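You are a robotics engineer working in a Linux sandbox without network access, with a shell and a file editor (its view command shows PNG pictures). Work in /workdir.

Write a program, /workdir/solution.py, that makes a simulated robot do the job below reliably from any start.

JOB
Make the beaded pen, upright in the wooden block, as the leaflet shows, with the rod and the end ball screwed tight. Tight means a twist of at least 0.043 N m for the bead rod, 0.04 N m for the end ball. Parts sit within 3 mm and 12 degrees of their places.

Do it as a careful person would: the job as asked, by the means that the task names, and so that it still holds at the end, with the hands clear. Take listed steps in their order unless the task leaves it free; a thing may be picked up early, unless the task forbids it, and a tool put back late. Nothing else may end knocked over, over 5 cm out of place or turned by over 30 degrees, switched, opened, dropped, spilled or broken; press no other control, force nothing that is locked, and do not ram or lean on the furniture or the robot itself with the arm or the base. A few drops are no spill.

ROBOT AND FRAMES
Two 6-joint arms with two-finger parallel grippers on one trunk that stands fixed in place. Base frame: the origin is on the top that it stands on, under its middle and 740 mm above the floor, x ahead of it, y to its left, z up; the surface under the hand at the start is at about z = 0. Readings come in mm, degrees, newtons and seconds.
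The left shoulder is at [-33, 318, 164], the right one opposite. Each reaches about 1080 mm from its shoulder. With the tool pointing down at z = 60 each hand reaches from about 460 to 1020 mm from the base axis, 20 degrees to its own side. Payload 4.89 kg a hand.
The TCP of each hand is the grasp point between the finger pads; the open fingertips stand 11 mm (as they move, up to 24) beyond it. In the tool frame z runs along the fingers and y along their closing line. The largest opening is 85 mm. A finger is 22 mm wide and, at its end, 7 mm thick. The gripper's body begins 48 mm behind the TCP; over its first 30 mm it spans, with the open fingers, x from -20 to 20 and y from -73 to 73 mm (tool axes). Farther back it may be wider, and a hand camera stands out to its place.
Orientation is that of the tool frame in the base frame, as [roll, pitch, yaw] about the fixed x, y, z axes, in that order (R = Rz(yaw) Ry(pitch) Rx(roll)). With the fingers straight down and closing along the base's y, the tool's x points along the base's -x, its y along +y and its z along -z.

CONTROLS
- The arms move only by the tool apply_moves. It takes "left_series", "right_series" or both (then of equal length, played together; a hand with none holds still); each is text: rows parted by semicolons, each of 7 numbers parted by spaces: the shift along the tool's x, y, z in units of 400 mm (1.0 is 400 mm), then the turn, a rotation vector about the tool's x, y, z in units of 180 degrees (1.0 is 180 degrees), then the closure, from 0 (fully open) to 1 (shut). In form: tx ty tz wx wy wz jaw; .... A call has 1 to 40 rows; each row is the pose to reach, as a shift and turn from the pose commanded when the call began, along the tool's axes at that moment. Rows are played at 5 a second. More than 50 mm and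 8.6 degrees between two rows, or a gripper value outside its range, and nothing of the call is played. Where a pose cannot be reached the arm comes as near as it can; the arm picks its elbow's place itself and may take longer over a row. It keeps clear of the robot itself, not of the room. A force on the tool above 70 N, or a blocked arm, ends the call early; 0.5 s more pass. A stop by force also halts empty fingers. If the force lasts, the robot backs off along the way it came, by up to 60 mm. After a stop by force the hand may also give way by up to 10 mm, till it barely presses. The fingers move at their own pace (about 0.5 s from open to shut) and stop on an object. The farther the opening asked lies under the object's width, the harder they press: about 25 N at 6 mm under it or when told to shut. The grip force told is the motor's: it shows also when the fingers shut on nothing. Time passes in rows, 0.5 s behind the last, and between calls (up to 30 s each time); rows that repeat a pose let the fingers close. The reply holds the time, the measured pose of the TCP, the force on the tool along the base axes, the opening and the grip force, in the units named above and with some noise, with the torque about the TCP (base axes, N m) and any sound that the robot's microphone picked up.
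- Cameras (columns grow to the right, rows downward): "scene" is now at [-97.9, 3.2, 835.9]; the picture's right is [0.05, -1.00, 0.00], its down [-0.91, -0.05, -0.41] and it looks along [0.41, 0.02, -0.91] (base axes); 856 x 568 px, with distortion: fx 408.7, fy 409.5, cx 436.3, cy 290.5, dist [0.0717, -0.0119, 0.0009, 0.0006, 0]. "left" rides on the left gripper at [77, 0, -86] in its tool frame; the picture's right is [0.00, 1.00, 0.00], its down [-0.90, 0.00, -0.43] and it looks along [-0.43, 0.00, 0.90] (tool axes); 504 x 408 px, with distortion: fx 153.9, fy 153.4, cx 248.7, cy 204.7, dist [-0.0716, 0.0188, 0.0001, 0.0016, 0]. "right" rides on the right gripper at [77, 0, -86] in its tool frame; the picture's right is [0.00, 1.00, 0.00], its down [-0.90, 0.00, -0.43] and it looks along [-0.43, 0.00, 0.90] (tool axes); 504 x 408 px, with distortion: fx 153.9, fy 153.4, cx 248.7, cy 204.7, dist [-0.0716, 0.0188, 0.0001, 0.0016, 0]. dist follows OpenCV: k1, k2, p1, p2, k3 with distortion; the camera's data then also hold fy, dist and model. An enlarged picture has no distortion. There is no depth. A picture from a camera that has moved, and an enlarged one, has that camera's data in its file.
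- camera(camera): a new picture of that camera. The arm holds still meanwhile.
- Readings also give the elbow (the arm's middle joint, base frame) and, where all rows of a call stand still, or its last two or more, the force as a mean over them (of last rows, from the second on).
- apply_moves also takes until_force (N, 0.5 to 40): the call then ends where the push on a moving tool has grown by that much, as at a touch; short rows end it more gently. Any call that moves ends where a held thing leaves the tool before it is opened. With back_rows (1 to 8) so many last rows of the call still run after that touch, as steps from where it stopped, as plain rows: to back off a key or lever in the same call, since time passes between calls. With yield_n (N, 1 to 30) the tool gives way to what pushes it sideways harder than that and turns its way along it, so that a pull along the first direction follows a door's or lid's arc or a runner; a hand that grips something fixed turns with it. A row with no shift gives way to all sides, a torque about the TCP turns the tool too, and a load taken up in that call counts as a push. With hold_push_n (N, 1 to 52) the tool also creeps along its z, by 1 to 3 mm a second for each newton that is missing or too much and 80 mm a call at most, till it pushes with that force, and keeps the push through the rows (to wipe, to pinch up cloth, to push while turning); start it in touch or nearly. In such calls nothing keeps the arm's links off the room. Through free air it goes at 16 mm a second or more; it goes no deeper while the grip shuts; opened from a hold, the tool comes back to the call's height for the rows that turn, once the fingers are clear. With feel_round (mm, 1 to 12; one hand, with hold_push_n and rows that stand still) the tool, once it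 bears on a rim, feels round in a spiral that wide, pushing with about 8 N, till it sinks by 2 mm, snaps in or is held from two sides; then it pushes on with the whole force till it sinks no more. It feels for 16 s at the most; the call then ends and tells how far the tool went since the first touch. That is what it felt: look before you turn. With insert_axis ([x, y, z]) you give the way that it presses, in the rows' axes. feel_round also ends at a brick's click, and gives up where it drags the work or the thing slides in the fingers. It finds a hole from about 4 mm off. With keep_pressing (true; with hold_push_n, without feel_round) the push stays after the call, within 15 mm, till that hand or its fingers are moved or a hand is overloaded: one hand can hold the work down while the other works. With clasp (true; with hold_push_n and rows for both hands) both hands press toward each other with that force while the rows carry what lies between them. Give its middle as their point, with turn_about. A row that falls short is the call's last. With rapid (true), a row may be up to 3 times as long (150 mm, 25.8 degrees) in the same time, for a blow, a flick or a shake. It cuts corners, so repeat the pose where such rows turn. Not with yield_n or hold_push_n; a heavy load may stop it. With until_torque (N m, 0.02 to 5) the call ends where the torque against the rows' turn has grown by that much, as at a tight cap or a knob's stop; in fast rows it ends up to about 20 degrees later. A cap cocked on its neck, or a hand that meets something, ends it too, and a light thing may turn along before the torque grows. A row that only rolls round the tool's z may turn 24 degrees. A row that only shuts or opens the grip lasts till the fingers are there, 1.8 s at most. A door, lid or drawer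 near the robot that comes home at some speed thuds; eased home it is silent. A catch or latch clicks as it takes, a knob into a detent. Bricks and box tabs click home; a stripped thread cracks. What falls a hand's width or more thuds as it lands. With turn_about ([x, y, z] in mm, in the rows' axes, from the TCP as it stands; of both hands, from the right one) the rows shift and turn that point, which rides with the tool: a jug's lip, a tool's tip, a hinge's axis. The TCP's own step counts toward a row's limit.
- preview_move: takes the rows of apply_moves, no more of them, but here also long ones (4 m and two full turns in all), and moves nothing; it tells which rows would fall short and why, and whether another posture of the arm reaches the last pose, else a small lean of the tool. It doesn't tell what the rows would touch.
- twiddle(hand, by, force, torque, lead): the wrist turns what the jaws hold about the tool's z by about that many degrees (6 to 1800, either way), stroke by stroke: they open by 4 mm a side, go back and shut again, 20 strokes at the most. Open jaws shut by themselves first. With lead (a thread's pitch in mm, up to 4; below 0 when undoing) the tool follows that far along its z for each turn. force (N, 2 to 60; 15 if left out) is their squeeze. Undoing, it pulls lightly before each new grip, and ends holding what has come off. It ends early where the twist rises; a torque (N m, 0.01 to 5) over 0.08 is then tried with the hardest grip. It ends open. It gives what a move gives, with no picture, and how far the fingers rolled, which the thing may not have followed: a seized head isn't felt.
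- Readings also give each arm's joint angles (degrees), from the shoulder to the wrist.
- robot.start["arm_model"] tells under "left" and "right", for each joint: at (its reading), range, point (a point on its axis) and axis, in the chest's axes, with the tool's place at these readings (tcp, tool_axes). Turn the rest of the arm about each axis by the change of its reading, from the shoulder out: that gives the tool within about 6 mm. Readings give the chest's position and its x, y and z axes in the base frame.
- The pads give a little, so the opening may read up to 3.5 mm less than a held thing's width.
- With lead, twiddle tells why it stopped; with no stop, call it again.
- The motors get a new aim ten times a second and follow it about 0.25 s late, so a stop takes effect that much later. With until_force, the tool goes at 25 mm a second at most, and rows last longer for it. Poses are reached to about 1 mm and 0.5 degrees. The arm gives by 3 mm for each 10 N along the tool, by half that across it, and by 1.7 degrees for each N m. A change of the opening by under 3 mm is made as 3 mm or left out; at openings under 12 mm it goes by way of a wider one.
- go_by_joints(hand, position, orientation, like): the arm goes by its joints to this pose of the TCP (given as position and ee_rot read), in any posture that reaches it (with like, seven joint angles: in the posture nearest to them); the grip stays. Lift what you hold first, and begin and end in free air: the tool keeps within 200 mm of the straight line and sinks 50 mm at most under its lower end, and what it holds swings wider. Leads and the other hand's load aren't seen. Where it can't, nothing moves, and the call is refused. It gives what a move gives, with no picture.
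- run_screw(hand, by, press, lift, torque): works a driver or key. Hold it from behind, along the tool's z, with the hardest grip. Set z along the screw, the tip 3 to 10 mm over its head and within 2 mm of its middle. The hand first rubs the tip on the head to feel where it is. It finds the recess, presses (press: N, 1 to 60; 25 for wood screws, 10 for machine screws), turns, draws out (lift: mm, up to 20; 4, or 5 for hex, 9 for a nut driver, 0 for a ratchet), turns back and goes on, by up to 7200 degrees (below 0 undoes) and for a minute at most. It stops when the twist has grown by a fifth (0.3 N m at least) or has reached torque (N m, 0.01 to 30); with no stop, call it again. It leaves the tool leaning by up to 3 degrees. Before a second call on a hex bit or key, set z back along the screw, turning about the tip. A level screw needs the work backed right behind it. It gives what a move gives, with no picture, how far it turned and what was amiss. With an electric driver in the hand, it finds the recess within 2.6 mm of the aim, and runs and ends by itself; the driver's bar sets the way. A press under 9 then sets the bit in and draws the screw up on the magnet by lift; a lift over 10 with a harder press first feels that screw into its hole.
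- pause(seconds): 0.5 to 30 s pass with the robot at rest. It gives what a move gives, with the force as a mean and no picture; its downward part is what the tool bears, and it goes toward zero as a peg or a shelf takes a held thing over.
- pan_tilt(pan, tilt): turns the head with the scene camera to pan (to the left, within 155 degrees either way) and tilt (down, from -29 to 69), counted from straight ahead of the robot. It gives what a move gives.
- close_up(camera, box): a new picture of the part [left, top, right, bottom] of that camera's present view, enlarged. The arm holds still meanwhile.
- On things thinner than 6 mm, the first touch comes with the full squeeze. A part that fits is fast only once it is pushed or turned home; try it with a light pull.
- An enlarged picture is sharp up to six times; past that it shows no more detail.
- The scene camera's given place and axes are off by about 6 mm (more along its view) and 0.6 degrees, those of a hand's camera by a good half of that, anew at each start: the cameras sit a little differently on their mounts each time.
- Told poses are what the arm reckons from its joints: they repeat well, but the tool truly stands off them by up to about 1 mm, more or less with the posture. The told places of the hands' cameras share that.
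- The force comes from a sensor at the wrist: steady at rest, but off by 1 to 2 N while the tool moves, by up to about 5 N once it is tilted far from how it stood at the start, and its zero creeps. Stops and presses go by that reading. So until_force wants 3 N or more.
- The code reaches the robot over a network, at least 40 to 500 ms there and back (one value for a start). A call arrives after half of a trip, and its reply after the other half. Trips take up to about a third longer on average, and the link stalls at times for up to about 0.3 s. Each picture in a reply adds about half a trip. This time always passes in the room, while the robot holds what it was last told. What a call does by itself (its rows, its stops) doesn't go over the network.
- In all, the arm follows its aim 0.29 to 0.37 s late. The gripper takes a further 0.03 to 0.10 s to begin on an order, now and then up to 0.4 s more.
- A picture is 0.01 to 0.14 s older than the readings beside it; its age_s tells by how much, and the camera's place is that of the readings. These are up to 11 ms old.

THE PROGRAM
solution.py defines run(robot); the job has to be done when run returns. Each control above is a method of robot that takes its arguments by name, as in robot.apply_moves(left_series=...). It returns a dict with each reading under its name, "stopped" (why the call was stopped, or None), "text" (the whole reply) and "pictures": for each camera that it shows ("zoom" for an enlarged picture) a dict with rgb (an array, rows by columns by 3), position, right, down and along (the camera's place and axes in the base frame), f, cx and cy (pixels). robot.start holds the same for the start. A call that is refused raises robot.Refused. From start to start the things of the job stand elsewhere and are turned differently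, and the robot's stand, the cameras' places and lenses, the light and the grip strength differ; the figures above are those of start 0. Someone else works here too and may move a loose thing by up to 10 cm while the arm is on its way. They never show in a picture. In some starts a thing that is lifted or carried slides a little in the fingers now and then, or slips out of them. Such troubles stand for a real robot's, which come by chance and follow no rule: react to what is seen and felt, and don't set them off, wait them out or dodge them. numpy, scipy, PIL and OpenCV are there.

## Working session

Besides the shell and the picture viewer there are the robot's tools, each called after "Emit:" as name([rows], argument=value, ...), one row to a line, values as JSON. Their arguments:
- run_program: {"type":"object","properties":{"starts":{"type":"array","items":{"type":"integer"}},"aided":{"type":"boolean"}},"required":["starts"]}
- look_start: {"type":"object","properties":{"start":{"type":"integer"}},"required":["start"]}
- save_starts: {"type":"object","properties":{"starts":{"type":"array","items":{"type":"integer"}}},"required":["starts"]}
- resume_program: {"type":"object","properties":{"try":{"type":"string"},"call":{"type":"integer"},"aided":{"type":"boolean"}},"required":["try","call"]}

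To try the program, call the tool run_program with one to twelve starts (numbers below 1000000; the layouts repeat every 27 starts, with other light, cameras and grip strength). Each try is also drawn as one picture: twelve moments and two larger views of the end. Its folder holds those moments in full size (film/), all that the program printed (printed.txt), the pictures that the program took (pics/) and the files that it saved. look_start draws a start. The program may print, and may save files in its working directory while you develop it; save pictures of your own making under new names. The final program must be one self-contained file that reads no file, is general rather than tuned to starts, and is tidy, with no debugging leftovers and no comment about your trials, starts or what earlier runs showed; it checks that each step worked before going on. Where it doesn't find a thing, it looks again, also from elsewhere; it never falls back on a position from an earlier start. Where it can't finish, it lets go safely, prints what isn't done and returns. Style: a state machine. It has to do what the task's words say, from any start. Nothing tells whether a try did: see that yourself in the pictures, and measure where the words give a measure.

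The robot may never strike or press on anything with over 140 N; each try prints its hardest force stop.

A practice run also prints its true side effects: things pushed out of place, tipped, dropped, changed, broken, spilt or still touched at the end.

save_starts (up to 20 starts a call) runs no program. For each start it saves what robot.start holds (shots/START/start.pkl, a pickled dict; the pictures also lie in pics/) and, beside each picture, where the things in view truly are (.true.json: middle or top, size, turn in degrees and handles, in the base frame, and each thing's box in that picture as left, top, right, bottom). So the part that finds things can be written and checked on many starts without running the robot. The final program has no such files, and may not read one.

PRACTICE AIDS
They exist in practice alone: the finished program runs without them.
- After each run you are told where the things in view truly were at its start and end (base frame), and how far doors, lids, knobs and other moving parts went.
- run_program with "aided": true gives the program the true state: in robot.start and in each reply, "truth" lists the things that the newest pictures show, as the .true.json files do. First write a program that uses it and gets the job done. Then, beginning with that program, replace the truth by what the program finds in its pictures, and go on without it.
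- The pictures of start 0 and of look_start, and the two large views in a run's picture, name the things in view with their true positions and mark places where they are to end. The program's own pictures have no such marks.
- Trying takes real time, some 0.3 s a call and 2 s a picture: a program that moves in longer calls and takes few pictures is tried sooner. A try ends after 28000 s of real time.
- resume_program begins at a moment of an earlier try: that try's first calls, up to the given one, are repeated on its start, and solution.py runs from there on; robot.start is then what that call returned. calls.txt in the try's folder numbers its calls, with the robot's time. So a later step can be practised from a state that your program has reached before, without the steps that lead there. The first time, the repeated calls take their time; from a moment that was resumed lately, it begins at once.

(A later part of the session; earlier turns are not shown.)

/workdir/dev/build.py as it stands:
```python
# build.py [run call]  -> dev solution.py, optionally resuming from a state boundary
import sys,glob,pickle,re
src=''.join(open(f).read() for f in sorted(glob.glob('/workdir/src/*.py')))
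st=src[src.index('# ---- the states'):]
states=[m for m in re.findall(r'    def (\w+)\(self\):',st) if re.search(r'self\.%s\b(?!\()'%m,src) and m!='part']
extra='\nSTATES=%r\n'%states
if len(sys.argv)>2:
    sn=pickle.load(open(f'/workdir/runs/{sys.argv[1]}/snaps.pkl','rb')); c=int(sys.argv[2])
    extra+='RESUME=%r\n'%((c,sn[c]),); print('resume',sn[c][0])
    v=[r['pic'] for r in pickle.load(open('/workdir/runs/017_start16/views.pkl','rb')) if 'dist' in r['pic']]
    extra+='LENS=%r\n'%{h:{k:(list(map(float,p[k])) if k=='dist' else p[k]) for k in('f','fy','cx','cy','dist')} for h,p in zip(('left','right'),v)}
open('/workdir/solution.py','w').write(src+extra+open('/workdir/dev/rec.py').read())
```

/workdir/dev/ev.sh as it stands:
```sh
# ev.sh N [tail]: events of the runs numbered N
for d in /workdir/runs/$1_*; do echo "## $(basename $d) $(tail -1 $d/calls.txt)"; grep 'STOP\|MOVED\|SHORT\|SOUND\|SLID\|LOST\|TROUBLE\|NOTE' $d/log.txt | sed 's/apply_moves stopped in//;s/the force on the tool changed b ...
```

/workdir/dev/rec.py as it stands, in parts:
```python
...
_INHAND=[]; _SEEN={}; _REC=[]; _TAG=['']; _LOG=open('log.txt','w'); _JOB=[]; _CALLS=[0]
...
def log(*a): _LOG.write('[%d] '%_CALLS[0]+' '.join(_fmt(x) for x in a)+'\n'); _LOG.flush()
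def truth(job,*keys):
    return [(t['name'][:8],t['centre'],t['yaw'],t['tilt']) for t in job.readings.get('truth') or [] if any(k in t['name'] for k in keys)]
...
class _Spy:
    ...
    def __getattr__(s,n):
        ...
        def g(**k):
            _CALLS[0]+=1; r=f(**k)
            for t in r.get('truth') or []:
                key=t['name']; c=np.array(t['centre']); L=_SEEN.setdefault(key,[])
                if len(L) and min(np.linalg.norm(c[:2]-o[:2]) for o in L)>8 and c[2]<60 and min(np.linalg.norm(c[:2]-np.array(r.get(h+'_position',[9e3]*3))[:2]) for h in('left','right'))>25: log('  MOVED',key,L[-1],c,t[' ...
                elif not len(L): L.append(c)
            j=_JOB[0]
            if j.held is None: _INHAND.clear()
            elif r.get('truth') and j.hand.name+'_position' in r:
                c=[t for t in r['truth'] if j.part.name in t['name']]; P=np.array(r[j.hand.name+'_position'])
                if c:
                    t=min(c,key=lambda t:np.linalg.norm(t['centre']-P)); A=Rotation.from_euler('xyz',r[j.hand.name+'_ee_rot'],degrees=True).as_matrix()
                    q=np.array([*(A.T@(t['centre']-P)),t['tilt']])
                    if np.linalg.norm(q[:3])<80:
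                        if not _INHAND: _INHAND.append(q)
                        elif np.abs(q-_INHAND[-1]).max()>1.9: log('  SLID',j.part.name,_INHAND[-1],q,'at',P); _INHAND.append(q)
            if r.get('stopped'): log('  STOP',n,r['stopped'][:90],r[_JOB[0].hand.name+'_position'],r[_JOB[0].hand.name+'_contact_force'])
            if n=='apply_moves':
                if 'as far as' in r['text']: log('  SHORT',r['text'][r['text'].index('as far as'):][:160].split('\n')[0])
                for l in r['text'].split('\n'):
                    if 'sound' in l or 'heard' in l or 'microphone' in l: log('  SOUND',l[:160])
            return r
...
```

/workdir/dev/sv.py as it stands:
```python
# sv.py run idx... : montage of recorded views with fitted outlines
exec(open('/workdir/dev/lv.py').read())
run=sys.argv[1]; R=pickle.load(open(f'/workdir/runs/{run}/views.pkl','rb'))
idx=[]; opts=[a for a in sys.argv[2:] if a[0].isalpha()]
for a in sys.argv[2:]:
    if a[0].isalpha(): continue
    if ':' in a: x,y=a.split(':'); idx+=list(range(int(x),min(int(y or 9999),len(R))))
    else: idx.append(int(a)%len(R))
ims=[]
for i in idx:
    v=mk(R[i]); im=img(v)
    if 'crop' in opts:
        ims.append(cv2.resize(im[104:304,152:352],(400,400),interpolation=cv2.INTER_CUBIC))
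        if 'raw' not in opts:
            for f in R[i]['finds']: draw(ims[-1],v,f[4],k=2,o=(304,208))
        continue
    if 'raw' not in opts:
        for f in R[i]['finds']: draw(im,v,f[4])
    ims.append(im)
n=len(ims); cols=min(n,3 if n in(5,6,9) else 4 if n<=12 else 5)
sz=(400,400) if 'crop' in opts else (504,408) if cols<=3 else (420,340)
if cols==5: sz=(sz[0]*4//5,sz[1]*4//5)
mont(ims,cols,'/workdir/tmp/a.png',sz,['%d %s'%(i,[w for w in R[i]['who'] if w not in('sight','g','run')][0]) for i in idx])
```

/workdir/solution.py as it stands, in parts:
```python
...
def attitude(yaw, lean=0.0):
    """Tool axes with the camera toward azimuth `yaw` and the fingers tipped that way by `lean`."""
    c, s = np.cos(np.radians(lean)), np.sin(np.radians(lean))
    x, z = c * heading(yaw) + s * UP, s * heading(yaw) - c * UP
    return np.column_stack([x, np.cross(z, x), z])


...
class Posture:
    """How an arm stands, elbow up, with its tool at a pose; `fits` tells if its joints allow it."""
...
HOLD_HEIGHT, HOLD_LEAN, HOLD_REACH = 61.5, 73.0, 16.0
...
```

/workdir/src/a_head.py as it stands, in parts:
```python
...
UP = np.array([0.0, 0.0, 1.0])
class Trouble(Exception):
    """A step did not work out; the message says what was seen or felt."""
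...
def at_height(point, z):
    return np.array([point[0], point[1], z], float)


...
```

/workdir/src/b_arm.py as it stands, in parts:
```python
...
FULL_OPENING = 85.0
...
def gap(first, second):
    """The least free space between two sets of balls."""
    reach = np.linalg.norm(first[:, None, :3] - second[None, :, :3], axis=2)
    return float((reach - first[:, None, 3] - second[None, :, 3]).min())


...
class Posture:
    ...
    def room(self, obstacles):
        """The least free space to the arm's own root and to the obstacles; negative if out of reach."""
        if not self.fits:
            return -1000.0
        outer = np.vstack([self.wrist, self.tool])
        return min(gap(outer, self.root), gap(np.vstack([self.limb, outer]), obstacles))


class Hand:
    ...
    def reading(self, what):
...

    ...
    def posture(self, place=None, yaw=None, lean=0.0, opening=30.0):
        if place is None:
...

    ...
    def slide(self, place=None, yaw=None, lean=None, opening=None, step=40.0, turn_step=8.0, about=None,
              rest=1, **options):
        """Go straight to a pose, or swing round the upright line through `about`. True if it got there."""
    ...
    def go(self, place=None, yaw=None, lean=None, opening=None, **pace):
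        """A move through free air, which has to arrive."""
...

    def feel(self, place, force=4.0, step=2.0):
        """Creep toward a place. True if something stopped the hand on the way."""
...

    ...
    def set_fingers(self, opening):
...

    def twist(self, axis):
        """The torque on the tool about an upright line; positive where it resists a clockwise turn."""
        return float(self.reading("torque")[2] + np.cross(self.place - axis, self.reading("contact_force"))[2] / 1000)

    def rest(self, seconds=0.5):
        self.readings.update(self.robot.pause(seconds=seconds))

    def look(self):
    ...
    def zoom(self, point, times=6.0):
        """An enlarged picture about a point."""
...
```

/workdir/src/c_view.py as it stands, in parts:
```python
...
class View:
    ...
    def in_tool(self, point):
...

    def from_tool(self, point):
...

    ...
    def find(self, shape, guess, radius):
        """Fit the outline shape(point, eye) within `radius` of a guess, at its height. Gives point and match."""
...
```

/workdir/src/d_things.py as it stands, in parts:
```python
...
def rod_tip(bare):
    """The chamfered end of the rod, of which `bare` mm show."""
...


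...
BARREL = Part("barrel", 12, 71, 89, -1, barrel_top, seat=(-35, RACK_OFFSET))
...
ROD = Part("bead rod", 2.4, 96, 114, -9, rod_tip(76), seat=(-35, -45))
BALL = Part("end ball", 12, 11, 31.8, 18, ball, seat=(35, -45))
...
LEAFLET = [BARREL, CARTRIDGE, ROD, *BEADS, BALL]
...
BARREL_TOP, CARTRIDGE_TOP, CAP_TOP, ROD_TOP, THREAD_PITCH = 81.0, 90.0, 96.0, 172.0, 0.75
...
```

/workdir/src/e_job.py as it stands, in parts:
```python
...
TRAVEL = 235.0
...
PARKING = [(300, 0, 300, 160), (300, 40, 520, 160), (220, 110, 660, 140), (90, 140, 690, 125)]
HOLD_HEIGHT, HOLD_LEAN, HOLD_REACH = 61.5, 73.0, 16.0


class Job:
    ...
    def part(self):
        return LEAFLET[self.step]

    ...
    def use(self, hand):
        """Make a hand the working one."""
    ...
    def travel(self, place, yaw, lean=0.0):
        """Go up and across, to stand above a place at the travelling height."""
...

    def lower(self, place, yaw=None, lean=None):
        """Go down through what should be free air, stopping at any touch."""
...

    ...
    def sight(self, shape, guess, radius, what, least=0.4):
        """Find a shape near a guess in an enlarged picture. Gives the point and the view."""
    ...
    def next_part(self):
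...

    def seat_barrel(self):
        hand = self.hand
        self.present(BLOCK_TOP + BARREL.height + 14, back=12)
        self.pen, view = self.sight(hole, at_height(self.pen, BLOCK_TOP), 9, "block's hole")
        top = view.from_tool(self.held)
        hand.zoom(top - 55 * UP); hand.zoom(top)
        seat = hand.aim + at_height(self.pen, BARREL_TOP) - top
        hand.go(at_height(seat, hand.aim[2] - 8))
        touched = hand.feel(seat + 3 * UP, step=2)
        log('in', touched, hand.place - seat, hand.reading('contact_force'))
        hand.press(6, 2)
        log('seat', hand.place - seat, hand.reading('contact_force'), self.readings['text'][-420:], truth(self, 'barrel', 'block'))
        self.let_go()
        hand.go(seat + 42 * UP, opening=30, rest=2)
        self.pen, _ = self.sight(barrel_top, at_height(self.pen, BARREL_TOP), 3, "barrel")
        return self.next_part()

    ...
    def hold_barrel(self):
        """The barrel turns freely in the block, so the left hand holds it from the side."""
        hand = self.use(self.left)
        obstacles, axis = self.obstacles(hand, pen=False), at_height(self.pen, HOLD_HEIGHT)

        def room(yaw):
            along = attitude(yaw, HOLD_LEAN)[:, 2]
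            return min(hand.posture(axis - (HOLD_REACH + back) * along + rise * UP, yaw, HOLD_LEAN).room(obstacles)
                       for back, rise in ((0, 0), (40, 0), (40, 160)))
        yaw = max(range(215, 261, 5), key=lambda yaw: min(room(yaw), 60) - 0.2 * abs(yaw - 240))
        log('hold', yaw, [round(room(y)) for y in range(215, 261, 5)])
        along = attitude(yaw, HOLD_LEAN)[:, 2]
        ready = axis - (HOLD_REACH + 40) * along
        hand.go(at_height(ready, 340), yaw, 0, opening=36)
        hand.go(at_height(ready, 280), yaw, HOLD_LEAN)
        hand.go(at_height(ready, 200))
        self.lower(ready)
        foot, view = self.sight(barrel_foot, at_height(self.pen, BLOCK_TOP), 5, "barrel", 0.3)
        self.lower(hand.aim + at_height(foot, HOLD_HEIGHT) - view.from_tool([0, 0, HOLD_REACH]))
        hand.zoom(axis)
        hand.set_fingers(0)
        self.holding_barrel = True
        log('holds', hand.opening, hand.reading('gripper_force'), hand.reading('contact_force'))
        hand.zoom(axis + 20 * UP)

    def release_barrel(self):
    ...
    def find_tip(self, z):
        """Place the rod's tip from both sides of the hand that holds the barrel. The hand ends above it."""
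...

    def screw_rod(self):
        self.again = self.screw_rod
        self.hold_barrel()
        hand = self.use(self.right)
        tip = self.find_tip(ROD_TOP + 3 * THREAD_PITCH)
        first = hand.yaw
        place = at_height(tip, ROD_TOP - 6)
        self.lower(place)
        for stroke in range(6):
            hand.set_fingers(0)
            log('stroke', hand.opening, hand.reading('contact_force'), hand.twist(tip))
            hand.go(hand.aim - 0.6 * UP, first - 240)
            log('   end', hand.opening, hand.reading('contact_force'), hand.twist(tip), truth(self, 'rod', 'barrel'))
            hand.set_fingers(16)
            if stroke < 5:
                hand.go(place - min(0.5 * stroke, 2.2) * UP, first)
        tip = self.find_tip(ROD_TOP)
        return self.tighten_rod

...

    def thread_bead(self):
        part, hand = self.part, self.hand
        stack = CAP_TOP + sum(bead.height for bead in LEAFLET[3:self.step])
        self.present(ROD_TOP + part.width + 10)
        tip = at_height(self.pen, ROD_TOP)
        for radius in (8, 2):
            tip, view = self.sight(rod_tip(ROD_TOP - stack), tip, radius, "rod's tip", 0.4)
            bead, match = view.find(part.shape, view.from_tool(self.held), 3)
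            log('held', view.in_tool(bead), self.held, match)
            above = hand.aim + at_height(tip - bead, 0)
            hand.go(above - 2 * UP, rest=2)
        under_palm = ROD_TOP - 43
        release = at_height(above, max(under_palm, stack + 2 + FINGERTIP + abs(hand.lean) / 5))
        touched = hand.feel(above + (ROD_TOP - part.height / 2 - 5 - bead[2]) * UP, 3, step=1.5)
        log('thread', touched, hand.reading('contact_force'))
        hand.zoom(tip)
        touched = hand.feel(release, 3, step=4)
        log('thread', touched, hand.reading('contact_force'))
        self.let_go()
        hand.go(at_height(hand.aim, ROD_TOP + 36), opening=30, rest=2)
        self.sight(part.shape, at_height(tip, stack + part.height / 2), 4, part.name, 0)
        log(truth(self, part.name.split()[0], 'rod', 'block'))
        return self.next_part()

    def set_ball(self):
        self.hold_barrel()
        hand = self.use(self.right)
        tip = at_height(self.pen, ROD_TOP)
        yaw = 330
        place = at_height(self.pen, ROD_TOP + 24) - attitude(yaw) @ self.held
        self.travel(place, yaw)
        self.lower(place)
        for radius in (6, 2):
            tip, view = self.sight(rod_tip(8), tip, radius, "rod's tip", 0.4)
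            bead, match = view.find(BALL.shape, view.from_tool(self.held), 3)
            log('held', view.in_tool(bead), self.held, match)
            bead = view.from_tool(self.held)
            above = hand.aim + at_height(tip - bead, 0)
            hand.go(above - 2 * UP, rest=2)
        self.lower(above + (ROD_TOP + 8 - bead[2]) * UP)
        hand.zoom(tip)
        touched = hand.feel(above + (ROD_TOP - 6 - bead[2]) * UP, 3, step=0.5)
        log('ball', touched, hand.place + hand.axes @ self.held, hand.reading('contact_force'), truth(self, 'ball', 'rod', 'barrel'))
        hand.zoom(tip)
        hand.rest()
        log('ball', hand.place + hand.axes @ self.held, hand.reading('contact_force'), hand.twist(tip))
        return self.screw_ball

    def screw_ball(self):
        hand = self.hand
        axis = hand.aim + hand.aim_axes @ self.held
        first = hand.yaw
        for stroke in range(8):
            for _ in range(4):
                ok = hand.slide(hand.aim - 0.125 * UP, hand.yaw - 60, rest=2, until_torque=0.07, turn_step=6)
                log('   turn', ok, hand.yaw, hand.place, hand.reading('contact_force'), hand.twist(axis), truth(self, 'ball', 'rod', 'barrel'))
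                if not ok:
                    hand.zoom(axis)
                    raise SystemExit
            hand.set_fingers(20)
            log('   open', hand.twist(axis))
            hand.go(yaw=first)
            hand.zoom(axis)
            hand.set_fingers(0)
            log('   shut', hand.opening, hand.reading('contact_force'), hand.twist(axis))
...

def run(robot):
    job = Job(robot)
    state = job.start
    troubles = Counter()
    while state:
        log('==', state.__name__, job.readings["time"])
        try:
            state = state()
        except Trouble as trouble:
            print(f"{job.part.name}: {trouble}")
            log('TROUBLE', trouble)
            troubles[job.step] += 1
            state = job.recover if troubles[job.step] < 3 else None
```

Emit:
run_program(starts=[0,2], aided=true)

```text
start 0: the program ran to its end; ended at 1004 s after 487 calls; force stops 0; side effects: bp barrel is still touched; bp ball is still touched; picture: runs/030_start0/film.png
truly, at the start (base frame, mm): wooden pen block middle [232.0, -26.0, 23.0], turned -94.0 degrees; short pen barrel middle [322.0, 233.0, 54.0], turned -91.0 degrees; brass ink cartridge middle [322.0, 163.0, 57.0], turned -91.0 degrees; pink bead middle [244.0, -161.0, 31.0], turned -72.0 degrees; gold spacer middle [328.0, -244.0, 28.0], turned -72.0 degrees; white bead middle [208.0, -228.0, 32.0], turned -72.0 degrees; big teal bead middle [260.0, -211.0, 34.0], turned -72.0 degrees; yellow bead middle [297.0, -145.0, 32.0], turned -72.0 degrees; gold spacer middle [192.0, -178.0, 28.0], turned -72.0 degrees; pink bead middle [276.0, -260.0, 31.0], turned -72.0 degrees; bead rod middle [237.0, 234.0, 66.0], turned -91.0 degrees; end ball middle [237.0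, 164.0, 32.0], turned -91.0 degrees; beaded pen leaflet middle [557.0, -8.0, 133.0], turned -92.0 degrees; black bead middle [313.0, -194.0, 31.0], turned -72.0 degrees; mica tub middle [615.0, -620.0, 35.0], turned -74.0 degrees; bead board middle [260.0, -211.0, 16.0], turned -72.0 degrees
truly, at the end (base frame, mm): wooden pen block middle [235.0, -25.0, 23.0], turned -93.0 degrees; pink bead middle [234.0, -24.0, 100.0], turned -53.0 degrees; gold spacer middle [235.0, -24.0, 153.0], turned -63.0 degrees; white bead middle [235.0, -24.0, 116.0], turned -53.0 degrees; big teal bead middle [235.0, -24.0, 130.0], turned -62.0 degrees; yellow bead middle [235.0, -24.0, 144.0], turned -92.0 degrees; gold spacer middle [234.0, -24.0, 108.0], turned -41.0 degrees; pink bead middle [235.0, -24.0, 160.0], turned -59.0 degrees; bead rod middle [235.0, -24.0, 124.0], turned -102.0 degrees; end ball middle [235.0, -24.0, 173.0], turned 2.0 degrees; black bead middle [313.0, -194.0, 31.0], turned -72.0 degrees; bead board middle [260.0, -211.0, 16.0], turned -72.0 degrees; pen parts board middle [282.0, 198.0, 24.0], turned -91.0 degrees; red bead middle [224.0, -277.0, 32.0], turned -72.0 degrees; beaded pen leaflet middle [557.0, -8.0, 133.0], turned -92.0 degrees
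barrel: in place
cartridge: in place
bead rod: in place
pink bead: in place
gold spacer: in place
white bead: in place
teal bead: in place
yellow bead: in place
gold spacer: in place
pink bead: in place

start 2: the program ran to its end; ended at 321 s after 149 calls; force stops 0; side effects: none; picture: runs/030_start2/film.png
truly, at the start (base frame, mm): wooden pen block middle [171.0, -177.0, 23.0], turned -95.0 degrees; short pen barrel middle [284.0, 81.0, 54.0], turned -65.0 degrees; brass ink cartridge middle [314.0, 18.0, 57.0], turned -65.0 degrees; pink bead middle [229.0, -292.0, 31.0], turned -85.0 degrees; gold spacer middle [294.0, -390.0, 28.0], turned -85.0 degrees; white bead middle [179.0, -349.0, 32.0], turned -85.0 degrees; big teal bead middle [234.0, -344.0, 34.0], turned -85.0 degrees; yellow bead middle [284.0, -287.0, 32.0], turned -85.0 degrees; gold spacer middle [175.0, -297.0, 28.0], turned -85.0 degrees; pink bead middle [239.0, -395.0, 31.0], turned -85.0 degrees; bead rod middle [207.0, 45.0, 66.0], turned -65.0 degrees; end ball middle [236.0, -19.0, 32.0], turned -65.0 degrees; beaded pen leaflet middle [510.0, -111.0, 133.0], turned -87.0 degrees; pen parts board middle [262.0, 32.0, 24.0], turned -65.0 degrees; purple t-shirt middle [51.0, -840.0, 28.0], its own corners (two of the hem, then the upper outer ends) [[33.0, -903.0, 2.0], [120.0, -874.0, 2.0], [147.0, -844.0, 1.0], [-31.0, -884.0, 1.0]], the middle of its top edge [72.0, -740.0, 2.0], 20% lying open; mica tub middle [565.0, -770.0, 35.0], turned -74.0 degrees
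truly, at the end (base frame, mm): wooden pen block middle [171.0, -176.0, 23.0], turned -95.0 degrees; short pen barrel middle [171.0, -176.0, 46.0], turned -87.0 degrees; pink bead middle [229.0, -292.0, 31.0], turned -85.0 degrees; gold spacer middle [294.0, -390.0, 28.0], turned -85.0 degrees; white bead middle [179.0, -349.0, 32.0], turned -85.0 degrees; big teal bead middle [234.0, -344.0, 34.0], turned -85.0 degrees; yellow bead middle [284.0, -287.0, 32.0], turned -85.0 degrees; gold spacer middle [175.0, -297.0, 28.0], turned -85.0 degrees; pink bead middle [239.0, -395.0, 31.0], turned -85.0 degrees; bead rod middle [171.0, -176.0, 126.0], turned -97.0 degrees; end ball middle [234.0, -17.0, 32.0], turned -65.0 degrees; pen parts board middle [261.0, 33.0, 24.0], turned -65.0 degrees; bead board middle [234.0, -344.0, 16.0], turned -85.0 degrees; black bead middle [289.0, -338.0, 31.0], turned -85.0 degrees; red bead middle [184.0, -401.0, 32.0], turned -85.0 degrees; beaded pen leaflet middle [510.0, -111.0, 133.0], turned -87.0 degrees
barrel: in place
cartridge: in place
bead rod: the left hand did not arrive (stopped in row 26 (left hand): the arm was blocked (forearm on something outside); the commanded pose is now the measured one)
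bead rod: the left hand did not arrive (stopped in row 26 (left hand): the arm was blocked (forearm on something outside); the commanded pose is now the measured one)
bead rod: the left hand did not arrive (stopped in row 26 (left hand): the arm was blocked (forearm on something outside); the commanded pose is now the measured one)
```

```bash
cd /workdir; sh dev/ev.sh 030 22
```

```text
## 030_start0 487 1003.7 s close_up
[55]   MOVED mica tub [ 615. -620.   35.] [625. 550.  35.] -104.0 0
[68]   SLID barrel [-0.31 -0.41 34.9   0.  ] [-5.84  0.38 37.1  18.  ] at [232.5 -26.7  98.1]
[68]   STOP  row 15 (right hand): touch [232.5, -26.7, 98.1] [0.2, -0.1, 0.7]
[69]   SLID barrel [-5.84  0.38 37.1  18.  ] [-9.52  0.59 37.22  7.  ] at [231.5 -30.4  92.3]
[69]   STOP  row 10 (right hand): it sank and bears again, or is held from two sides; the co [231.5, -30.4, 92.3] [-0.2, -0.1, 0.9]
[70]   SLID barrel [-9.52  0.59 37.22  7.  ] [-7.34  0.05 46.16  0.  ] at [231.4 -30.4  92.2]
[72]   MOVED short pen barrel [322. 233.  54.] [236. -25.  46.] -93.0 0
[94]   STOP  row 7 (right hand): touch  [236.1, -25.1, 165.3] [-0.2, 0.3, 0.8]
[97]   MOVED brass ink cartridge [322. 163.  57.] [236. -24.  51.] -147.0 1
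[119]   STOP  row 17 (right hand): touch [236.0, -24.6, 165.9] [-0.2, 0.2, 0.6]
[247]   SLID pink bead [ 0.58 -0.56 17.3   1.  ] [ 0.33 -1.32 29.2   0.  ] at [236.3 -24.6 129.2]
[272]   SLID gold spacer [-0.37 -0.59 18.9   0.  ] [ 0.31 -0.9  23.9   0.  ] at [235.9 -24.7 131.9]
[322]   SLID teal bead [ 0.25 -0.91 18.3   2.  ] [-0.14  0.02 17.7   0.  ] at [235.9 -24.9 147.7]
[347]   SLID yellow bead [ 0.72 -0.15 17.8   2.  ] [ 0.53 -0.35 18.9   0.  ] at [236.6 -25.2 163.9]
[372]   SLID gold spacer [ 1.34 -0.94 18.7   2.  ] [-0.04 -0.34 22.9   0.  ] at [235.4 -24.9 175.9]
[397]   SLID pink bead [ 0.54 -1.16 17.7   2.  ] [ 1.14 -0.78 20.3   0.  ] at [236.3 -24.3 180.3]
[419]   SLID end ball [ 0.07  0.1  18.5   1.  ] [ 0.45  0.35 17.4   4.  ] at [237.5 163.3 235.4]
[445]   SLID end ball [ 0.45  0.35 17.4   4.  ] [-0.38  0.23 17.9   1.  ] at [234.4 -25.  192.9]
[445]   STOP  row 17 (right hand): touch [234.4, -25.0, 192.9] [-0.6, 0.1, 0.5]
[486]   STOP  row 8 (right hand): the torque grew by the amount asked; the commanded pose is  [234.6, -24.3, 191.1] [-0.1, 0.5, -0.5]
[457]    turn True 270.0 [234.9 -24.5 192.6] [-0.1 -0.2 -0.4] 0.0401 [('short pe', [235.0, -25.0, 46.0], -91.0, 0), ('bead rod', [235.0, -25.0, 124.0], -103.0, 0), ('end ball', [235.0, -24.0, 174.0], 62.0, 0)]
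[458]    turn True 210.0 [234.8 -24.5 192.5] [-0.2  0.4 -0.5] 0.0202 [('short pe', [235.0, -25.0, 46.0], -91.0, 0), ('bead rod', [235.0, -25.0, 124.0], -103.0, 0), ('end ball', [235.0, -24.0, 174.0], 2.0, 0)]
[459]    turn True 150.0 [234.8 -24.5 192.4] [-0.5  0.1 -0.3] 0.0405 [('short pe', [235.0, -25.0, 46.0], -91.0, 0), ('bead rod', [235.0, -25.0, 124.0], -103.0, 0), ('end ball', [235.0, -25.0, 174.0], -58.0, 0)]
[460]    turn True 90.0 [234.8 -24.4 192.3] [-0.1  0.2  0. ] 0.0201 [('short pe', [235.0, -25.0, 46.0], -91.0, 0), ('bead rod', [235.0, -25.0, 124.0], -103.0, 0), ('end ball', [235.0, -25.0, 174.0], -118.0, 0)]
[461]    open 0.0104
[465]    shut 11.5 [-0.2  0.4 -0.1] 0.0202
[466]    turn True 270.0 [234.7 -24.6 191.8] [-0.2  0.5 -0.3] 0.0201 [('short pe', [235.0, -25.0, 46.0], -91.0, 0), ('bead rod', [235.0, -25.0, 124.0], -103.0, 0), ('end ball', [235.0, -24.0, 174.0], -178.0, 0)]
[467]    turn True 210.0 [234.6 -24.8 191.7] [-0.3  0.  -0.2] 0.0202 [('short pe', [235.0, -25.0, 46.0], -90.0, 0), ('bead rod', [235.0, -25.0, 124.0], -103.0, 0), ('end ball', [235.0, -25.0, 174.0], 122.0, 0)]
[468]    turn True 150.0 [234.6 -24.9 191.6] [-0.3  0.6  0.1] 0.03 [('short pe', [235.0, -25.0, 46.0], -90.0, 0), ('bead rod', [235.0, -25.0, 124.0], -103.0, 0), ('end ball', [235.0, -25.0, 174.0], 62.0, 0)]
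[469]    turn True 90.0 [234.8 -24.7 191.5] [-0.3  0.4 -0.2] 0.0602 [('short pe', [235.0, -25.0, 46.0], -90.0, 0), ('bead rod', [235.0, -25.0, 124.0], -103.0, 0), ('end ball', [235.0, -25.0, 174.0], 2.0, 0)]
[470]    open 0.04
[474]    shut 11.5 [-0.1  0.  -0.2] 0.0101
[475]    turn True 270.0 [234.8 -24.8 192. ] [-0.4  0.4  0.1] 0.0202 [('short pe', [235.0, -25.0, 46.0], -90.0, 0), ('bead rod', [235.0, -25.0, 124.0], -102.0, 0), ('end ball', [235.0, -24.0, 174.0], -57.0, 0)]
[476]    turn True 210.0 [234.6 -24.8 191.9] [-0.3  0.5  0. ] 0.0101 [('short pe', [235.0, -25.0, 46.0], -90.0, 0), ('bead rod', [235.0, -25.0, 124.0], -102.0, 0), ('end ball', [235.0, -24.0, 173.0], -117.0, 0)]
[477]    turn True 150.0 [234.6 -24.8 191.8] [-0.5  0.4 -0.2] 0.0102 [('short pe', [235.0, -25.0, 46.0], -90.0, 0), ('bead rod', [235.0, -25.0, 124.0], -102.0, 0), ('end ball', [235.0, -25.0, 173.0], -177.0, 0)]
[478]    turn True 90.0 [234.6 -24.7 191.7] [-0.3  0.4  0. ] 0.0201 [('short pe', [235.0, -25.0, 46.0], -90.0, 0), ('bead rod', [235.0, -25.0, 124.0], -102.0, 0), ('end ball', [235.0, -25.0, 173.0], 123.0, 0)]
[479]    open 0.0199
[483]    shut 12.0 [-0.2  0.5 -0.4] 0.00989
[484]    turn True 270.0 [234.2 -24.4 191.3] [-0.2  0.5 -0.1] 0.0299 [('short pe', [235.0, -25.0, 46.0], -90.0, 0), ('bead rod', [235.0, -25.0, 124.0], -102.0, 0), ('end ball', [234.0, -25.0, 173.0], 63.0, 0)]
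[485]    turn True 210.0 [234.4 -24.3 191.3] [-0.5  0.  -0.5] 0.0706 [('short pe', [235.0, -25.0, 46.0], -90.0, 0), ('bead rod', [235.0, -25.0, 124.0], -102.0, 0), ('end ball', [235.0, -24.0, 173.0], 3.0, 0)]
[486]   STOP apply_moves stopped in row 8 (right hand): the torque grew by the amount asked; the commanded pose is  [234.6, -24.3, 191.1] [-0.1, 0.5, -0.5]
[486]    turn False 174.9 [234.6 -24.3 191.1] [-0.1  0.5 -0.5] 1.72e-05 [('short pe', [235.0, -25.0, 46.0], -90.0, 0), ('bead rod', [235.0, -25.0, 124.0], -102.0, 0), ('end ball', [235.0, -24.0, 173.0], 2.0, 0)]
## 030_start2 149 320.9 s apply_moves
[53]   MOVED mica tub [ 565. -770.   35.] [575. 400.  35.] -104.0 0
[68]   STOP  row 14 (right hand): touch [170.9, -176.1, 100.3] [0.5, -0.2, 0.9]
[69]   STOP  row 10 (right hand): it sank and bears again, or is held from two sides; the co [171.5, -176.9, 80.2] [0.5, -0.2, 0.5]
[72]   MOVED short pen barrel [284.  81.  54.] [ 171. -177.   46.] -82.0 0
[95]   SLID cartridge [ 1.49  0.01 52.2   1.  ] [ 0.39  0.91 55.4   1.  ] at [ 171.7 -176.5  106.4]
[97]   MOVED brass ink cartridge [314.  18.  57.] [ 171. -176.   51.] -54.0 1
[119]   STOP  row 15 (right hand): touch [171.9, -176.0, 165.3] [0.5, -0.8, 0.3]
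[133]   STOP  row 26 (left hand): the arm was blocked (forearm on something outside); the com [181.5, -123.5, 84.6] [0.9, -0.6, 3.7]
[133] TROUBLE the left hand did not arrive (stopped in row 26 (left hand): the arm was blocked (forearm on something outside); the commanded pose is now the measured one)
[141]   STOP  row 26 (left hand): the arm was blocked (forearm on something outside); the com [179.8, -124.0, 84.1] [0.7, -0.7, 3.7]
[141] TROUBLE the left hand did not arrive (stopped in row 26 (left hand): the arm was blocked (forearm on something outside); the commanded pose is now the measured one)
[149]   STOP  row 26 (left hand): the arm was blocked (forearm on something outside); the com [180.3, -123.6, 84.1] [0.1, -0.4, 3.8]
[149] TROUBLE the left hand did not arrive (stopped in row 26 (left hand): the arm was blocked (forearm on something outside); the commanded pose is now the measured one)
[133]   STOP apply_moves stopped in row 26 (left hand): the arm was blocked (forearm on something outside); the com [181.5, -123.5, 84.6] [0.9, -0.6, 3.7]
[133] TROUBLE the left hand did not arrive (stopped in row 26 (left hand): the arm was blocked (forearm on something outside); the commanded pose is now the measured one)
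[133] == recover 270.4
[137] board 0.239 [  57. -420.] 132.5 -0.357
[137] board 0.355 [ 234. -345.] 97.5 0.00315
[137] board 0.504 [258.  30.] 115.0 -0.705
[137] layout {'block': (array([ 171., -177.,    0.]), 85.0), 'beads': (array([ 234., -345.,    0.]), np.float64(97.5)), 'parts': (array([258.,  30.,   0.]), np.float64(295.0))}
[137] [('bead rod', [171.0, -176.0, 126.0], -97.0, 0)]
[137] == screw_rod 278.2
[137] hold 260 [-39, -25, -11, 7, 25, 43, 44, 48, 52, 57]
[141]   STOP apply_moves stopped in row 26 (left hand): the arm was blocked (forearm on something outside); the com [179.8, -124.0, 84.1] [0.7, -0.7, 3.7]
[141] TROUBLE the left hand did not arrive (stopped in row 26 (left hand): the arm was blocked (forearm on something outside); the commanded pose is now the measured one)
[141] == recover 295.8
[145] board 0.23 [ 108. -381.] 120.0 -0.0746
[145] board 0.355 [ 234. -345.] 95.0 -0.00303
[145] board 0.512 [258.  30.] 115.0 -0.708
[145] layout {'block': (array([ 171., -177.,    0.]), 85.0), 'beads': (array([ 234., -345.,    0.]), np.float64(275.0)), 'parts': (array([258.,  30.,   0.]), np.float64(295.0))}
[145] [('bead rod', [171.0, -176.0, 126.0], -97.0, 0)]
[145] == screw_rod 303.5
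[145] hold 260 [-39, -25, -11, 7, 25, 43, 44, 48, 52, 57]
[149]   STOP apply_moves stopped in row 26 (left hand): the arm was blocked (forearm on something outside); the com [180.3, -123.6, 84.1] [0.1, -0.4, 3.8]
[149] TROUBLE the left hand did not arrive (stopped in row 26 (left hand): the arm was blocked (forearm on something outside); the commanded pose is now the measured one)
```

```bash
cd /workdir && stat -c '%y %n' runs/030_*/solution.py runs/030_*/views.pkl runs/030_*/film.png; grep '==' runs/030_start0/log.txt | awk '{printf "%s %s; ",$3,$4}'; echo; sed -n '/^\[6[0-9]\]/p;/^\[7[0-2]\]/p' runs/030_start0/log.txt | cut -c1-220; grep -A14 '== set_ball' runs/030_start0/log.txt | cut -c1-200; python3 - <<'E'
exec(open('/workdir/dev/lv.py').read())
base=np.array([60,420,164.])
for pen in ((171,-177),(128,-57),(232,-26),(297,-113),(300,50),(166,-103),(250,-177)):
    out=[]
    for yaw in range(205,276,5):
        a=attitude(yaw,73)[:,2]; P=Posture(base,np.array([*pen,HOLD_HEIGHT])-16*a,attitude(yaw,73),30); W=np.vstack([P.limb,P.wrist])
        out.append('%d:%s%d/%d'%(yaw,'' if P.fits else '!',(W[:,2]-W[:,3]).min(),(W[:,0]+W[:,3]).max()-pen[0]))
    print(pen,' '.join(out))
E
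python3 dev/sv.py 030_start0 21 22 23 24 -7 -6 -5 -1
```

```text
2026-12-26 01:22:46.584988168 +0000 runs/030_start0/solution.py
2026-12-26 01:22:46.710419218 +0000 runs/030_start2/solution.py
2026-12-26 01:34:40.219151268 +0000 runs/030_start0/views.pkl
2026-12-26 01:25:04.351126979 +0000 runs/030_start2/views.pkl
1970-01-01 00:00:00.000000000 +0000 runs/030_start0/film.png
1970-01-01 00:00:00.000000000 +0000 runs/030_start2/film.png
start 0; calibrate 11.2; locate 85.8; pick 92.8; seat_barrel 113.7; locate 148.4; pick 153.4; seat_cartridge 173.1; locate 189.2; pick 194.1; set_rod 214.8; screw_rod 235.0; tighten_rod 414.2; locate 470.9; pick 479.0; thread_bead 503.7; locate 527.3; pick 527.3; thread_bead 547.8; locate 571.0; pick 571.0; thread_bead 592.4; locate 616.5; pick 616.5; thread_bead 637.0; locate 661.1; pick 661.1; thread_bead 682.3; locate 704.9; pick 704.9; thread_bead 726.4; locate 747.7; pick 747.7; thread_bead 768.9; locate 790.7; pick 807.8; set_ball 831.0; screw_ball 890.6; 
[60] grip 228.2 0 30.0
[64] sight block's hole [232.36 -26.06  46.  ] [1.36 0.94 0.  ] 0.817 #21
[68]   SLID barrel [-0.31 -0.41 34.9   0.  ] [-5.84  0.38 37.1  18.  ] at [232.5 -26.7  98.1]
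[68]   STOP apply_moves stopped in row 15 (right hand): the force on the tool changed by as much as was asked; the [232.5, -26.7, 98.1] [0.2, -0.1, 0.7]
[68] in True [ 0.26 -0.06 17.87] [ 0.2 -0.1  0.7]
[69]   SLID barrel [-5.84  0.38 37.1  18.  ] [-9.52  0.59 37.22  7.  ] at [231.5 -30.4  92.3]
[69]   STOP apply_moves stopped in row 10 (right hand): it sank and bears again, or is held from two sides; the co [231.5, -30.4, 92.3] [-0.2, -0.1, 0.9]
[69] seat [-0.74 -3.76 12.07] [-0.2 -0.1  0.9] 1.4]
[70]   SLID barrel [-9.52  0.59 37.22  7.  ] [-7.34  0.05 46.16  0.  ] at [231.4 -30.4  92.2]
[72]   MOVED short pen barrel [322. 233.  54.] [236. -25.  46.] -93.0 0
[72] sight barrel [235.69 -25.46  81.  ] [3.33 0.6  0.  ] 0.728 #24
[72] == locate 148.4
[418] == set_ball 831.0
[419]   SLID end ball [ 0.07  0.1  18.5   1.  ] [ 0.45  0.35 17.4   4.  ] at [237.5 163.3 235.4]
[425] hold 245 [-39, -22, -8, 9, 26, 45, 64, 82, 53, -1000]
[430] sight barrel [236.71 -22.28  46.  ] [2.71 4.72 0.  ] 0.729 #122
[433] holds 12.0 24.3 [ 0.8  2.5 -2.3]
[439] sight rod's tip [234.47 -25.36 172.  ] [0.47 1.64 0.  ] 0.681 #125
[439] held [ 0.28  0.14 18.73] [ 0.5   0.19 18.74] 0.685
[441] sight rod's tip [234.48 -25.26 172.  ] [0.01 0.1  0.  ] 0.642 #126
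[441] held [ 0.23  0.18 18.74] [ 0.5   0.19 18.74] 0.688
[445]   SLID end ball [ 0.45  0.35 17.4   4.  ] [-0.38  0.23 17.9   1.  ] at [234.4 -25.  192.9]
[445]   STOP apply_moves stopped in row 17 (right hand): the force on the tool changed by as much as was asked; the [234.4, -25.0, 192.9] [-0.6, 0.1, 0.5]
[445] ball True [234.79 -25.4  174.16] [-0.6  0.1  0.5] [('short pe', [235.0, -25.0, 46.0], -91.0, 0), ('bead rod', [235.0, -25.0, 124.0], -103.0, 0), ('end ball', [234.0, -25.0, 175.0], 2.0, 1)]
[447] ball [234.89 -25.4  174.16] [-0.4  0.1  0.3] 0.0201
[447] == screw_ball 890.6
[448]    turn True 270.0 [234.4 -24.9 192.8] [ 0.   0.3 -0.1] 0.0399 [('short pe', [235.0, -25.0, 46.0], -91.0, 0), ('bead rod', [235.0, -25.0, 124.0], -103.0, 0), ('end ball', [234.0, -25.0, 175.0], 
(171, -177) 205:54/317 210:54/299 215:54/279 220:54/258 225:54/236 230:54/218 235:54/205 240:30/196 245:12/188 250:0/179 255:-6/168 260:-11/163 265:-14/155 270:!-16/144 275:!-18/131
(128, -57) 205:54/306 210:54/289 215:54/269 220:54/247 225:54/229 230:54/212 235:54/194 240:54/174 245:54/220 250:33/255 255:12/274 260:0/280 265:-8/277 270:-13/267 275:!-16/249
(232, -26) 205:54/289 210:54/272 215:54/259 220:54/245 225:54/229 230:54/212 235:54/194 240:54/174 245:54/154 250:54/135 255:54/115 260:53/159 265:26/195 270:8/213 275:-3/220
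(297, -113) 205:54/298 210:54/281 215:54/263 220:54/245 225:54/229 230:54/212 235:54/194 240:54/174 245:54/155 250:54/135 255:32/113 260:12/91 265:0/94 270:-6/95 275:-11/93
(300, 50) 205:54/282 210:54/272 215:54/259 220:54/245 225:54/229 230:54/212 235:54/194 240:54/174 245:54/154 250:54/133 255:54/113 260:54/93 265:54/72 270:!54/51 275:!54/117
(166, -103) 205:54/309 210:54/291 215:54/272 220:54/250 225:54/229 230:54/212 235:54/194 240:54/174 245:43/179 250:19/197 255:4/206 260:-4/208 265:-10/204 270:-14/196 275:!-16/184
(250, -177) 205:54/310 210:54/293 215:54/273 220:54/251 225:54/229 230:54/212 235:54/194 240:54/174 245:33/159 250:14/151 255:2/141 260:-5/131 265:-10/119 270:-14/107 275:!-16/94
```

View /workdir/tmp/a.png

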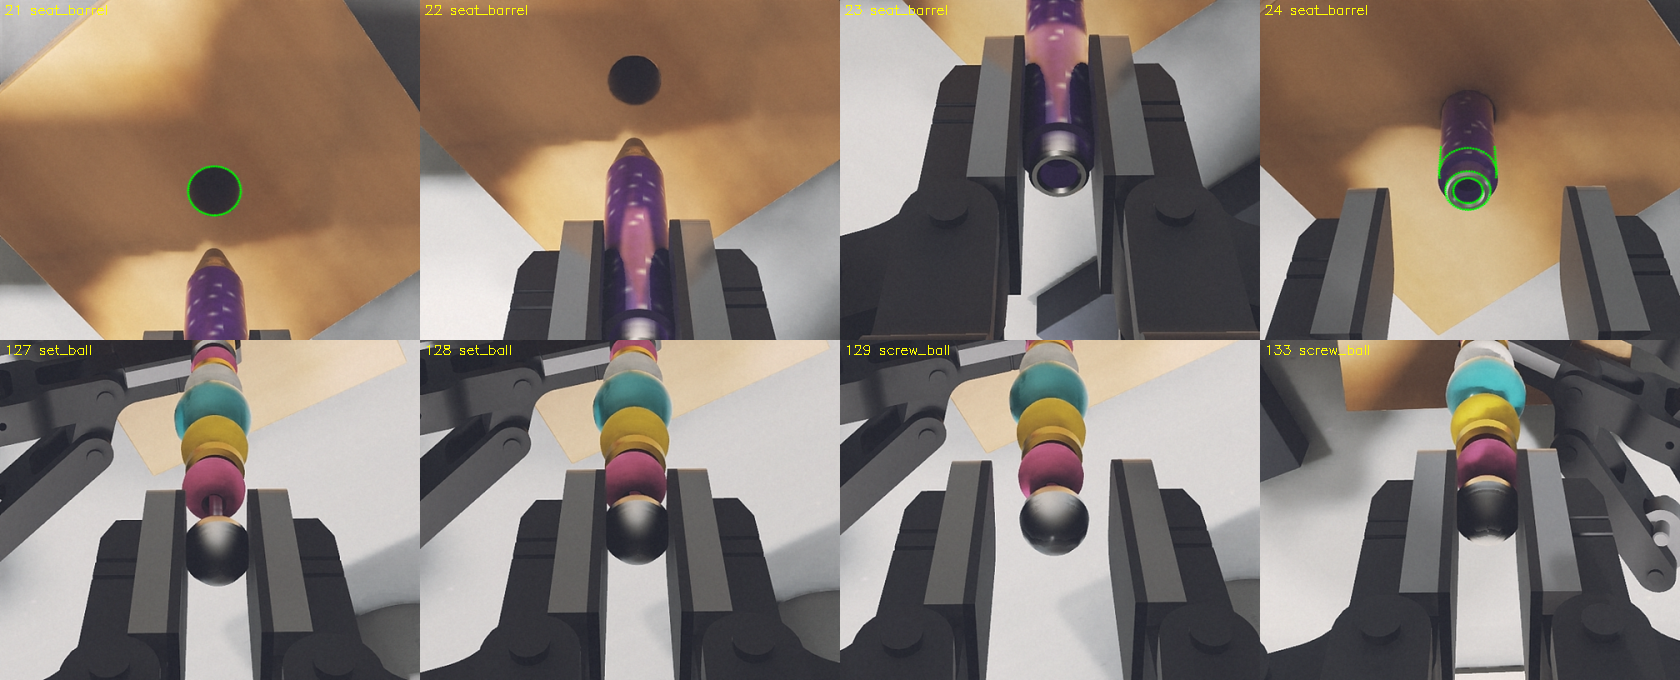

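```bash
cd /workdir && python3 - <<'E'
def sub(f,a,b,n=1):
    s=open(f).read(); assert s.count(a)>=1,(f,a); open(f,'w').write(s.replace(a,b))
J='src/e_job.py'; A='src/b_arm.py'
sub(A,'''        return min(gap(outer, self.root), gap(np.vstack([self.limb, outer]), obstacles))''','''        arm = np.vstack([self.limb, self.wrist])
        return min(gap(outer, self.root), gap(np.vstack([arm, self.tool]), obstacles),
                   2 * ((arm[:, 2] - arm[:, 3]).min() - 35))''')
sub(A,'''        return float(self.reading("torque")[2] + np.cross(self.place - axis, self.reading("contact_force"))[2] / 1000)

    def rest(self, seconds=0.5):
        self.readings.update(self.robot.pause(seconds=seconds))
''','''        felt = []
        for _ in range(4):
            self.readings.update(self.robot.pause(seconds=0.5))
            felt.append(self.reading("torque")[2] + np.cross(self.place - axis, self.reading("contact_force"))[2] / 1000)
        log('   felt', np.array(felt))
        return float(np.mean(felt))
''')
s=open(J).read()
s=s.replace("range(215, 261, 5)","range(205, 281, 5)")
a=s.index('    def screw_rod(self):'); b=s.index('    def thread_bead(self):')
s=s[:a]+'''    def grip(self, width):
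        if abs(self.hand.set_fingers(0) - width) > 2:
            raise Trouble(f"the fingers shut to {self.hand.opening:.1f} mm instead of {width} mm")

    def wrench(self, axis, last, opening):
        """Turn what the fingers hold clockwise, toward the yaw `last`, and let go. True if it is felt to be tight."""
        hand, twist = self.hand, 0.0
        if hand.slide(yaw=last, about=axis, until_torque=TIGHT):
            hand.set_fingers(opening)
        else:
            hand.go(yaw=hand.yaw - 12, about=axis, turn_step=3)
            loaded = hand.twist(axis)
            hand.set_fingers(opening)
            twist = loaded - hand.twist(axis)
        log('wrench', hand.yaw, twist, hand.reading('contact_force'), truth(self, 'ball', 'rod', 'barrel'))
        return twist > TIGHT

    def screw_rod(self):
        self.again = self.screw_rod
        self.hold_barrel()
        hand = self.use(self.right)
        tip = self.find_tip(ROD_TOP + 3 * THREAD_PITCH)
        first = hand.posture(tip).neutral_yaw + 120
        place = at_height(tip, ROD_TOP - 6)
        self.lower(place, first)
        for stroke in range(5):
            hand.go(place - 0.5 * stroke * UP, first)
            self.grip(ROD.width)
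            hand.go(hand.aim - 0.6 * UP, first - 240)
            hand.set_fingers(16)
        log(truth(self, 'rod', 'barrel'))
        tip = self.find_tip(ROD_TOP)
        return self.tighten_rod

    def tighten_rod(self):
        hand = self.hand
        obstacles = self.obstacles(hand, pen=False)
        cap, _ = self.sight(rod_cap, at_height(self.pen, CAP_TOP), 4, "rod's cap", 0.2)
        axis = at_height(cap, CAP_TOP - 4)

        def pose(yaw):
            return axis - 18 * attitude(yaw, -25)[:, 2], yaw, -25

        def room(first):
            return min(hand.posture(*pose(first - turned), 16).room(obstacles) for turned in (0, 30, 60))
        first = max(range(200, 341, 10), key=lambda yaw: room(yaw) - 0.05 * abs(yaw - self.left.yaw - 30))
        log('tighten', first, [round(room(y)) for y in range(200, 341, 10)])
        hand.jaw = 1 - 24 / FULL_OPENING
        self.travel(*pose(first))
        self.lower(*pose(first))
        for _ in range(8):
            self.grip(BARREL.width)
            if self.wrench(axis, first - 50, 24):
                break
            hand.go(yaw=first, about=axis)
        else:
            raise Trouble("the rod does not come tight")
        hand.go(at_height(hand.aim, TRAVEL), step=15)
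        self.release_barrel()
        return self.next_part()

'''+s[b:]
a=s.index('    def set_ball(self):'); b=s.index('def run(robot):')
s=s[:a]+'''    def set_ball(self):
        self.hold_barrel()
        hand = self.use(self.right)
        tip, yaw = at_height(self.pen, ROD_TOP), self.left.yaw + 90
        place = at_height(self.pen, ROD_TOP + 24) - attitude(yaw) @ self.held
        self.travel(place, yaw)
        self.lower(place)
        for radius in (6, 2):
            tip, view = self.sight(rod_tip(8), tip, radius, "rod's tip", 0.4)
            bead, match = view.find(BALL.shape, view.from_tool(self.held), 3)
            log('held', view.in_tool(bead), self.held, match)
            bead = view.from_tool(self.held)
            above = hand.aim + at_height(tip - bead, 0)
            hand.go(above - 2 * UP, rest=2)
        self.lower(above + (ROD_TOP + 8 - bead[2]) * UP)
        touched = hand.feel(above + (ROD_TOP - 2 - bead[2]) * UP, 3, step=0.5)
        log('ball', touched, hand.place + hand.axes @ self.held, hand.reading('contact_force'), truth(self, 'ball', 'rod', 'barrel'))
        hand.zoom(tip)
        self.tip = tip
        return self.screw_ball

    def screw_ball(self):
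        hand = self.hand
        axis = hand.aim + hand.aim_axes @ self.held
        neutral = hand.posture(axis).neutral_yaw
        self.held = None
        for stroke in range(8):
            if self.wrench(axis, neutral - 120, 22):
                break
            hand.go(hand.aim - 0.5 * UP, neutral + 120)
            self.grip(BALL.width)
        else:
            raise Trouble("the ball does not come tight")
        hand.go(at_height(hand.aim, TRAVEL), opening=30, rest=2)
        self.sight(BALL.shape, at_height(axis, 172.5), 3, "ball", 0)
        self.release_barrel()
        return self.next_part()

    def finish(self):
        return None


'''+s[b:]
s=s.replace("HOLD_HEIGHT, HOLD_LEAN, HOLD_REACH = 61.5, 73.0, 16.0\n","HOLD_HEIGHT, HOLD_LEAN, HOLD_REACH = 61.5, 73.0, 16.0\nTIGHT = 0.07\n")
s=s.replace("        return LEAFLET[self.step]","        return LEAFLET[min(self.step, len(LEAFLET) - 1)]")
s=s.replace("        touched = hand.feel(seat + 3 * UP, step=2)\n","        touched = hand.feel(seat + 25 * UP) or hand.feel(seat + 17 * UP, 3, step=0.7) or hand.feel(seat + 3 * UP)\n")
open(J,'w').write(s)
r=open('dev/rec.py').read()
r=r.replace("if len(L) and min(","if key!='mica tub' and len(L) and min(").replace(">8 and c[2]<60 and",">8 and c[2]<60 and not(_JOB[0].step and np.linalg.norm(c[:2]-_JOB[0].pen[:2])<8 and 'block' not in key) and")
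r=r.replace("elif np.abs(q-_INHAND[-1]).max()>1.9:","elif (np.abs(q-_INHAND[-1])/[1,1,1,1.6]).max()>1.9 and r[j.hand.name+'_opening']<j.part.width+3:")
open('dev/rec.py','w').write(r)
E
sed -i 's/ | cut -c1-200;/ | grep -v "touch\\|it sank\\|torque grew" | cut -c1-200;/' dev/ev.sh; python3 dev/build.py
```

```text
(no output)
```

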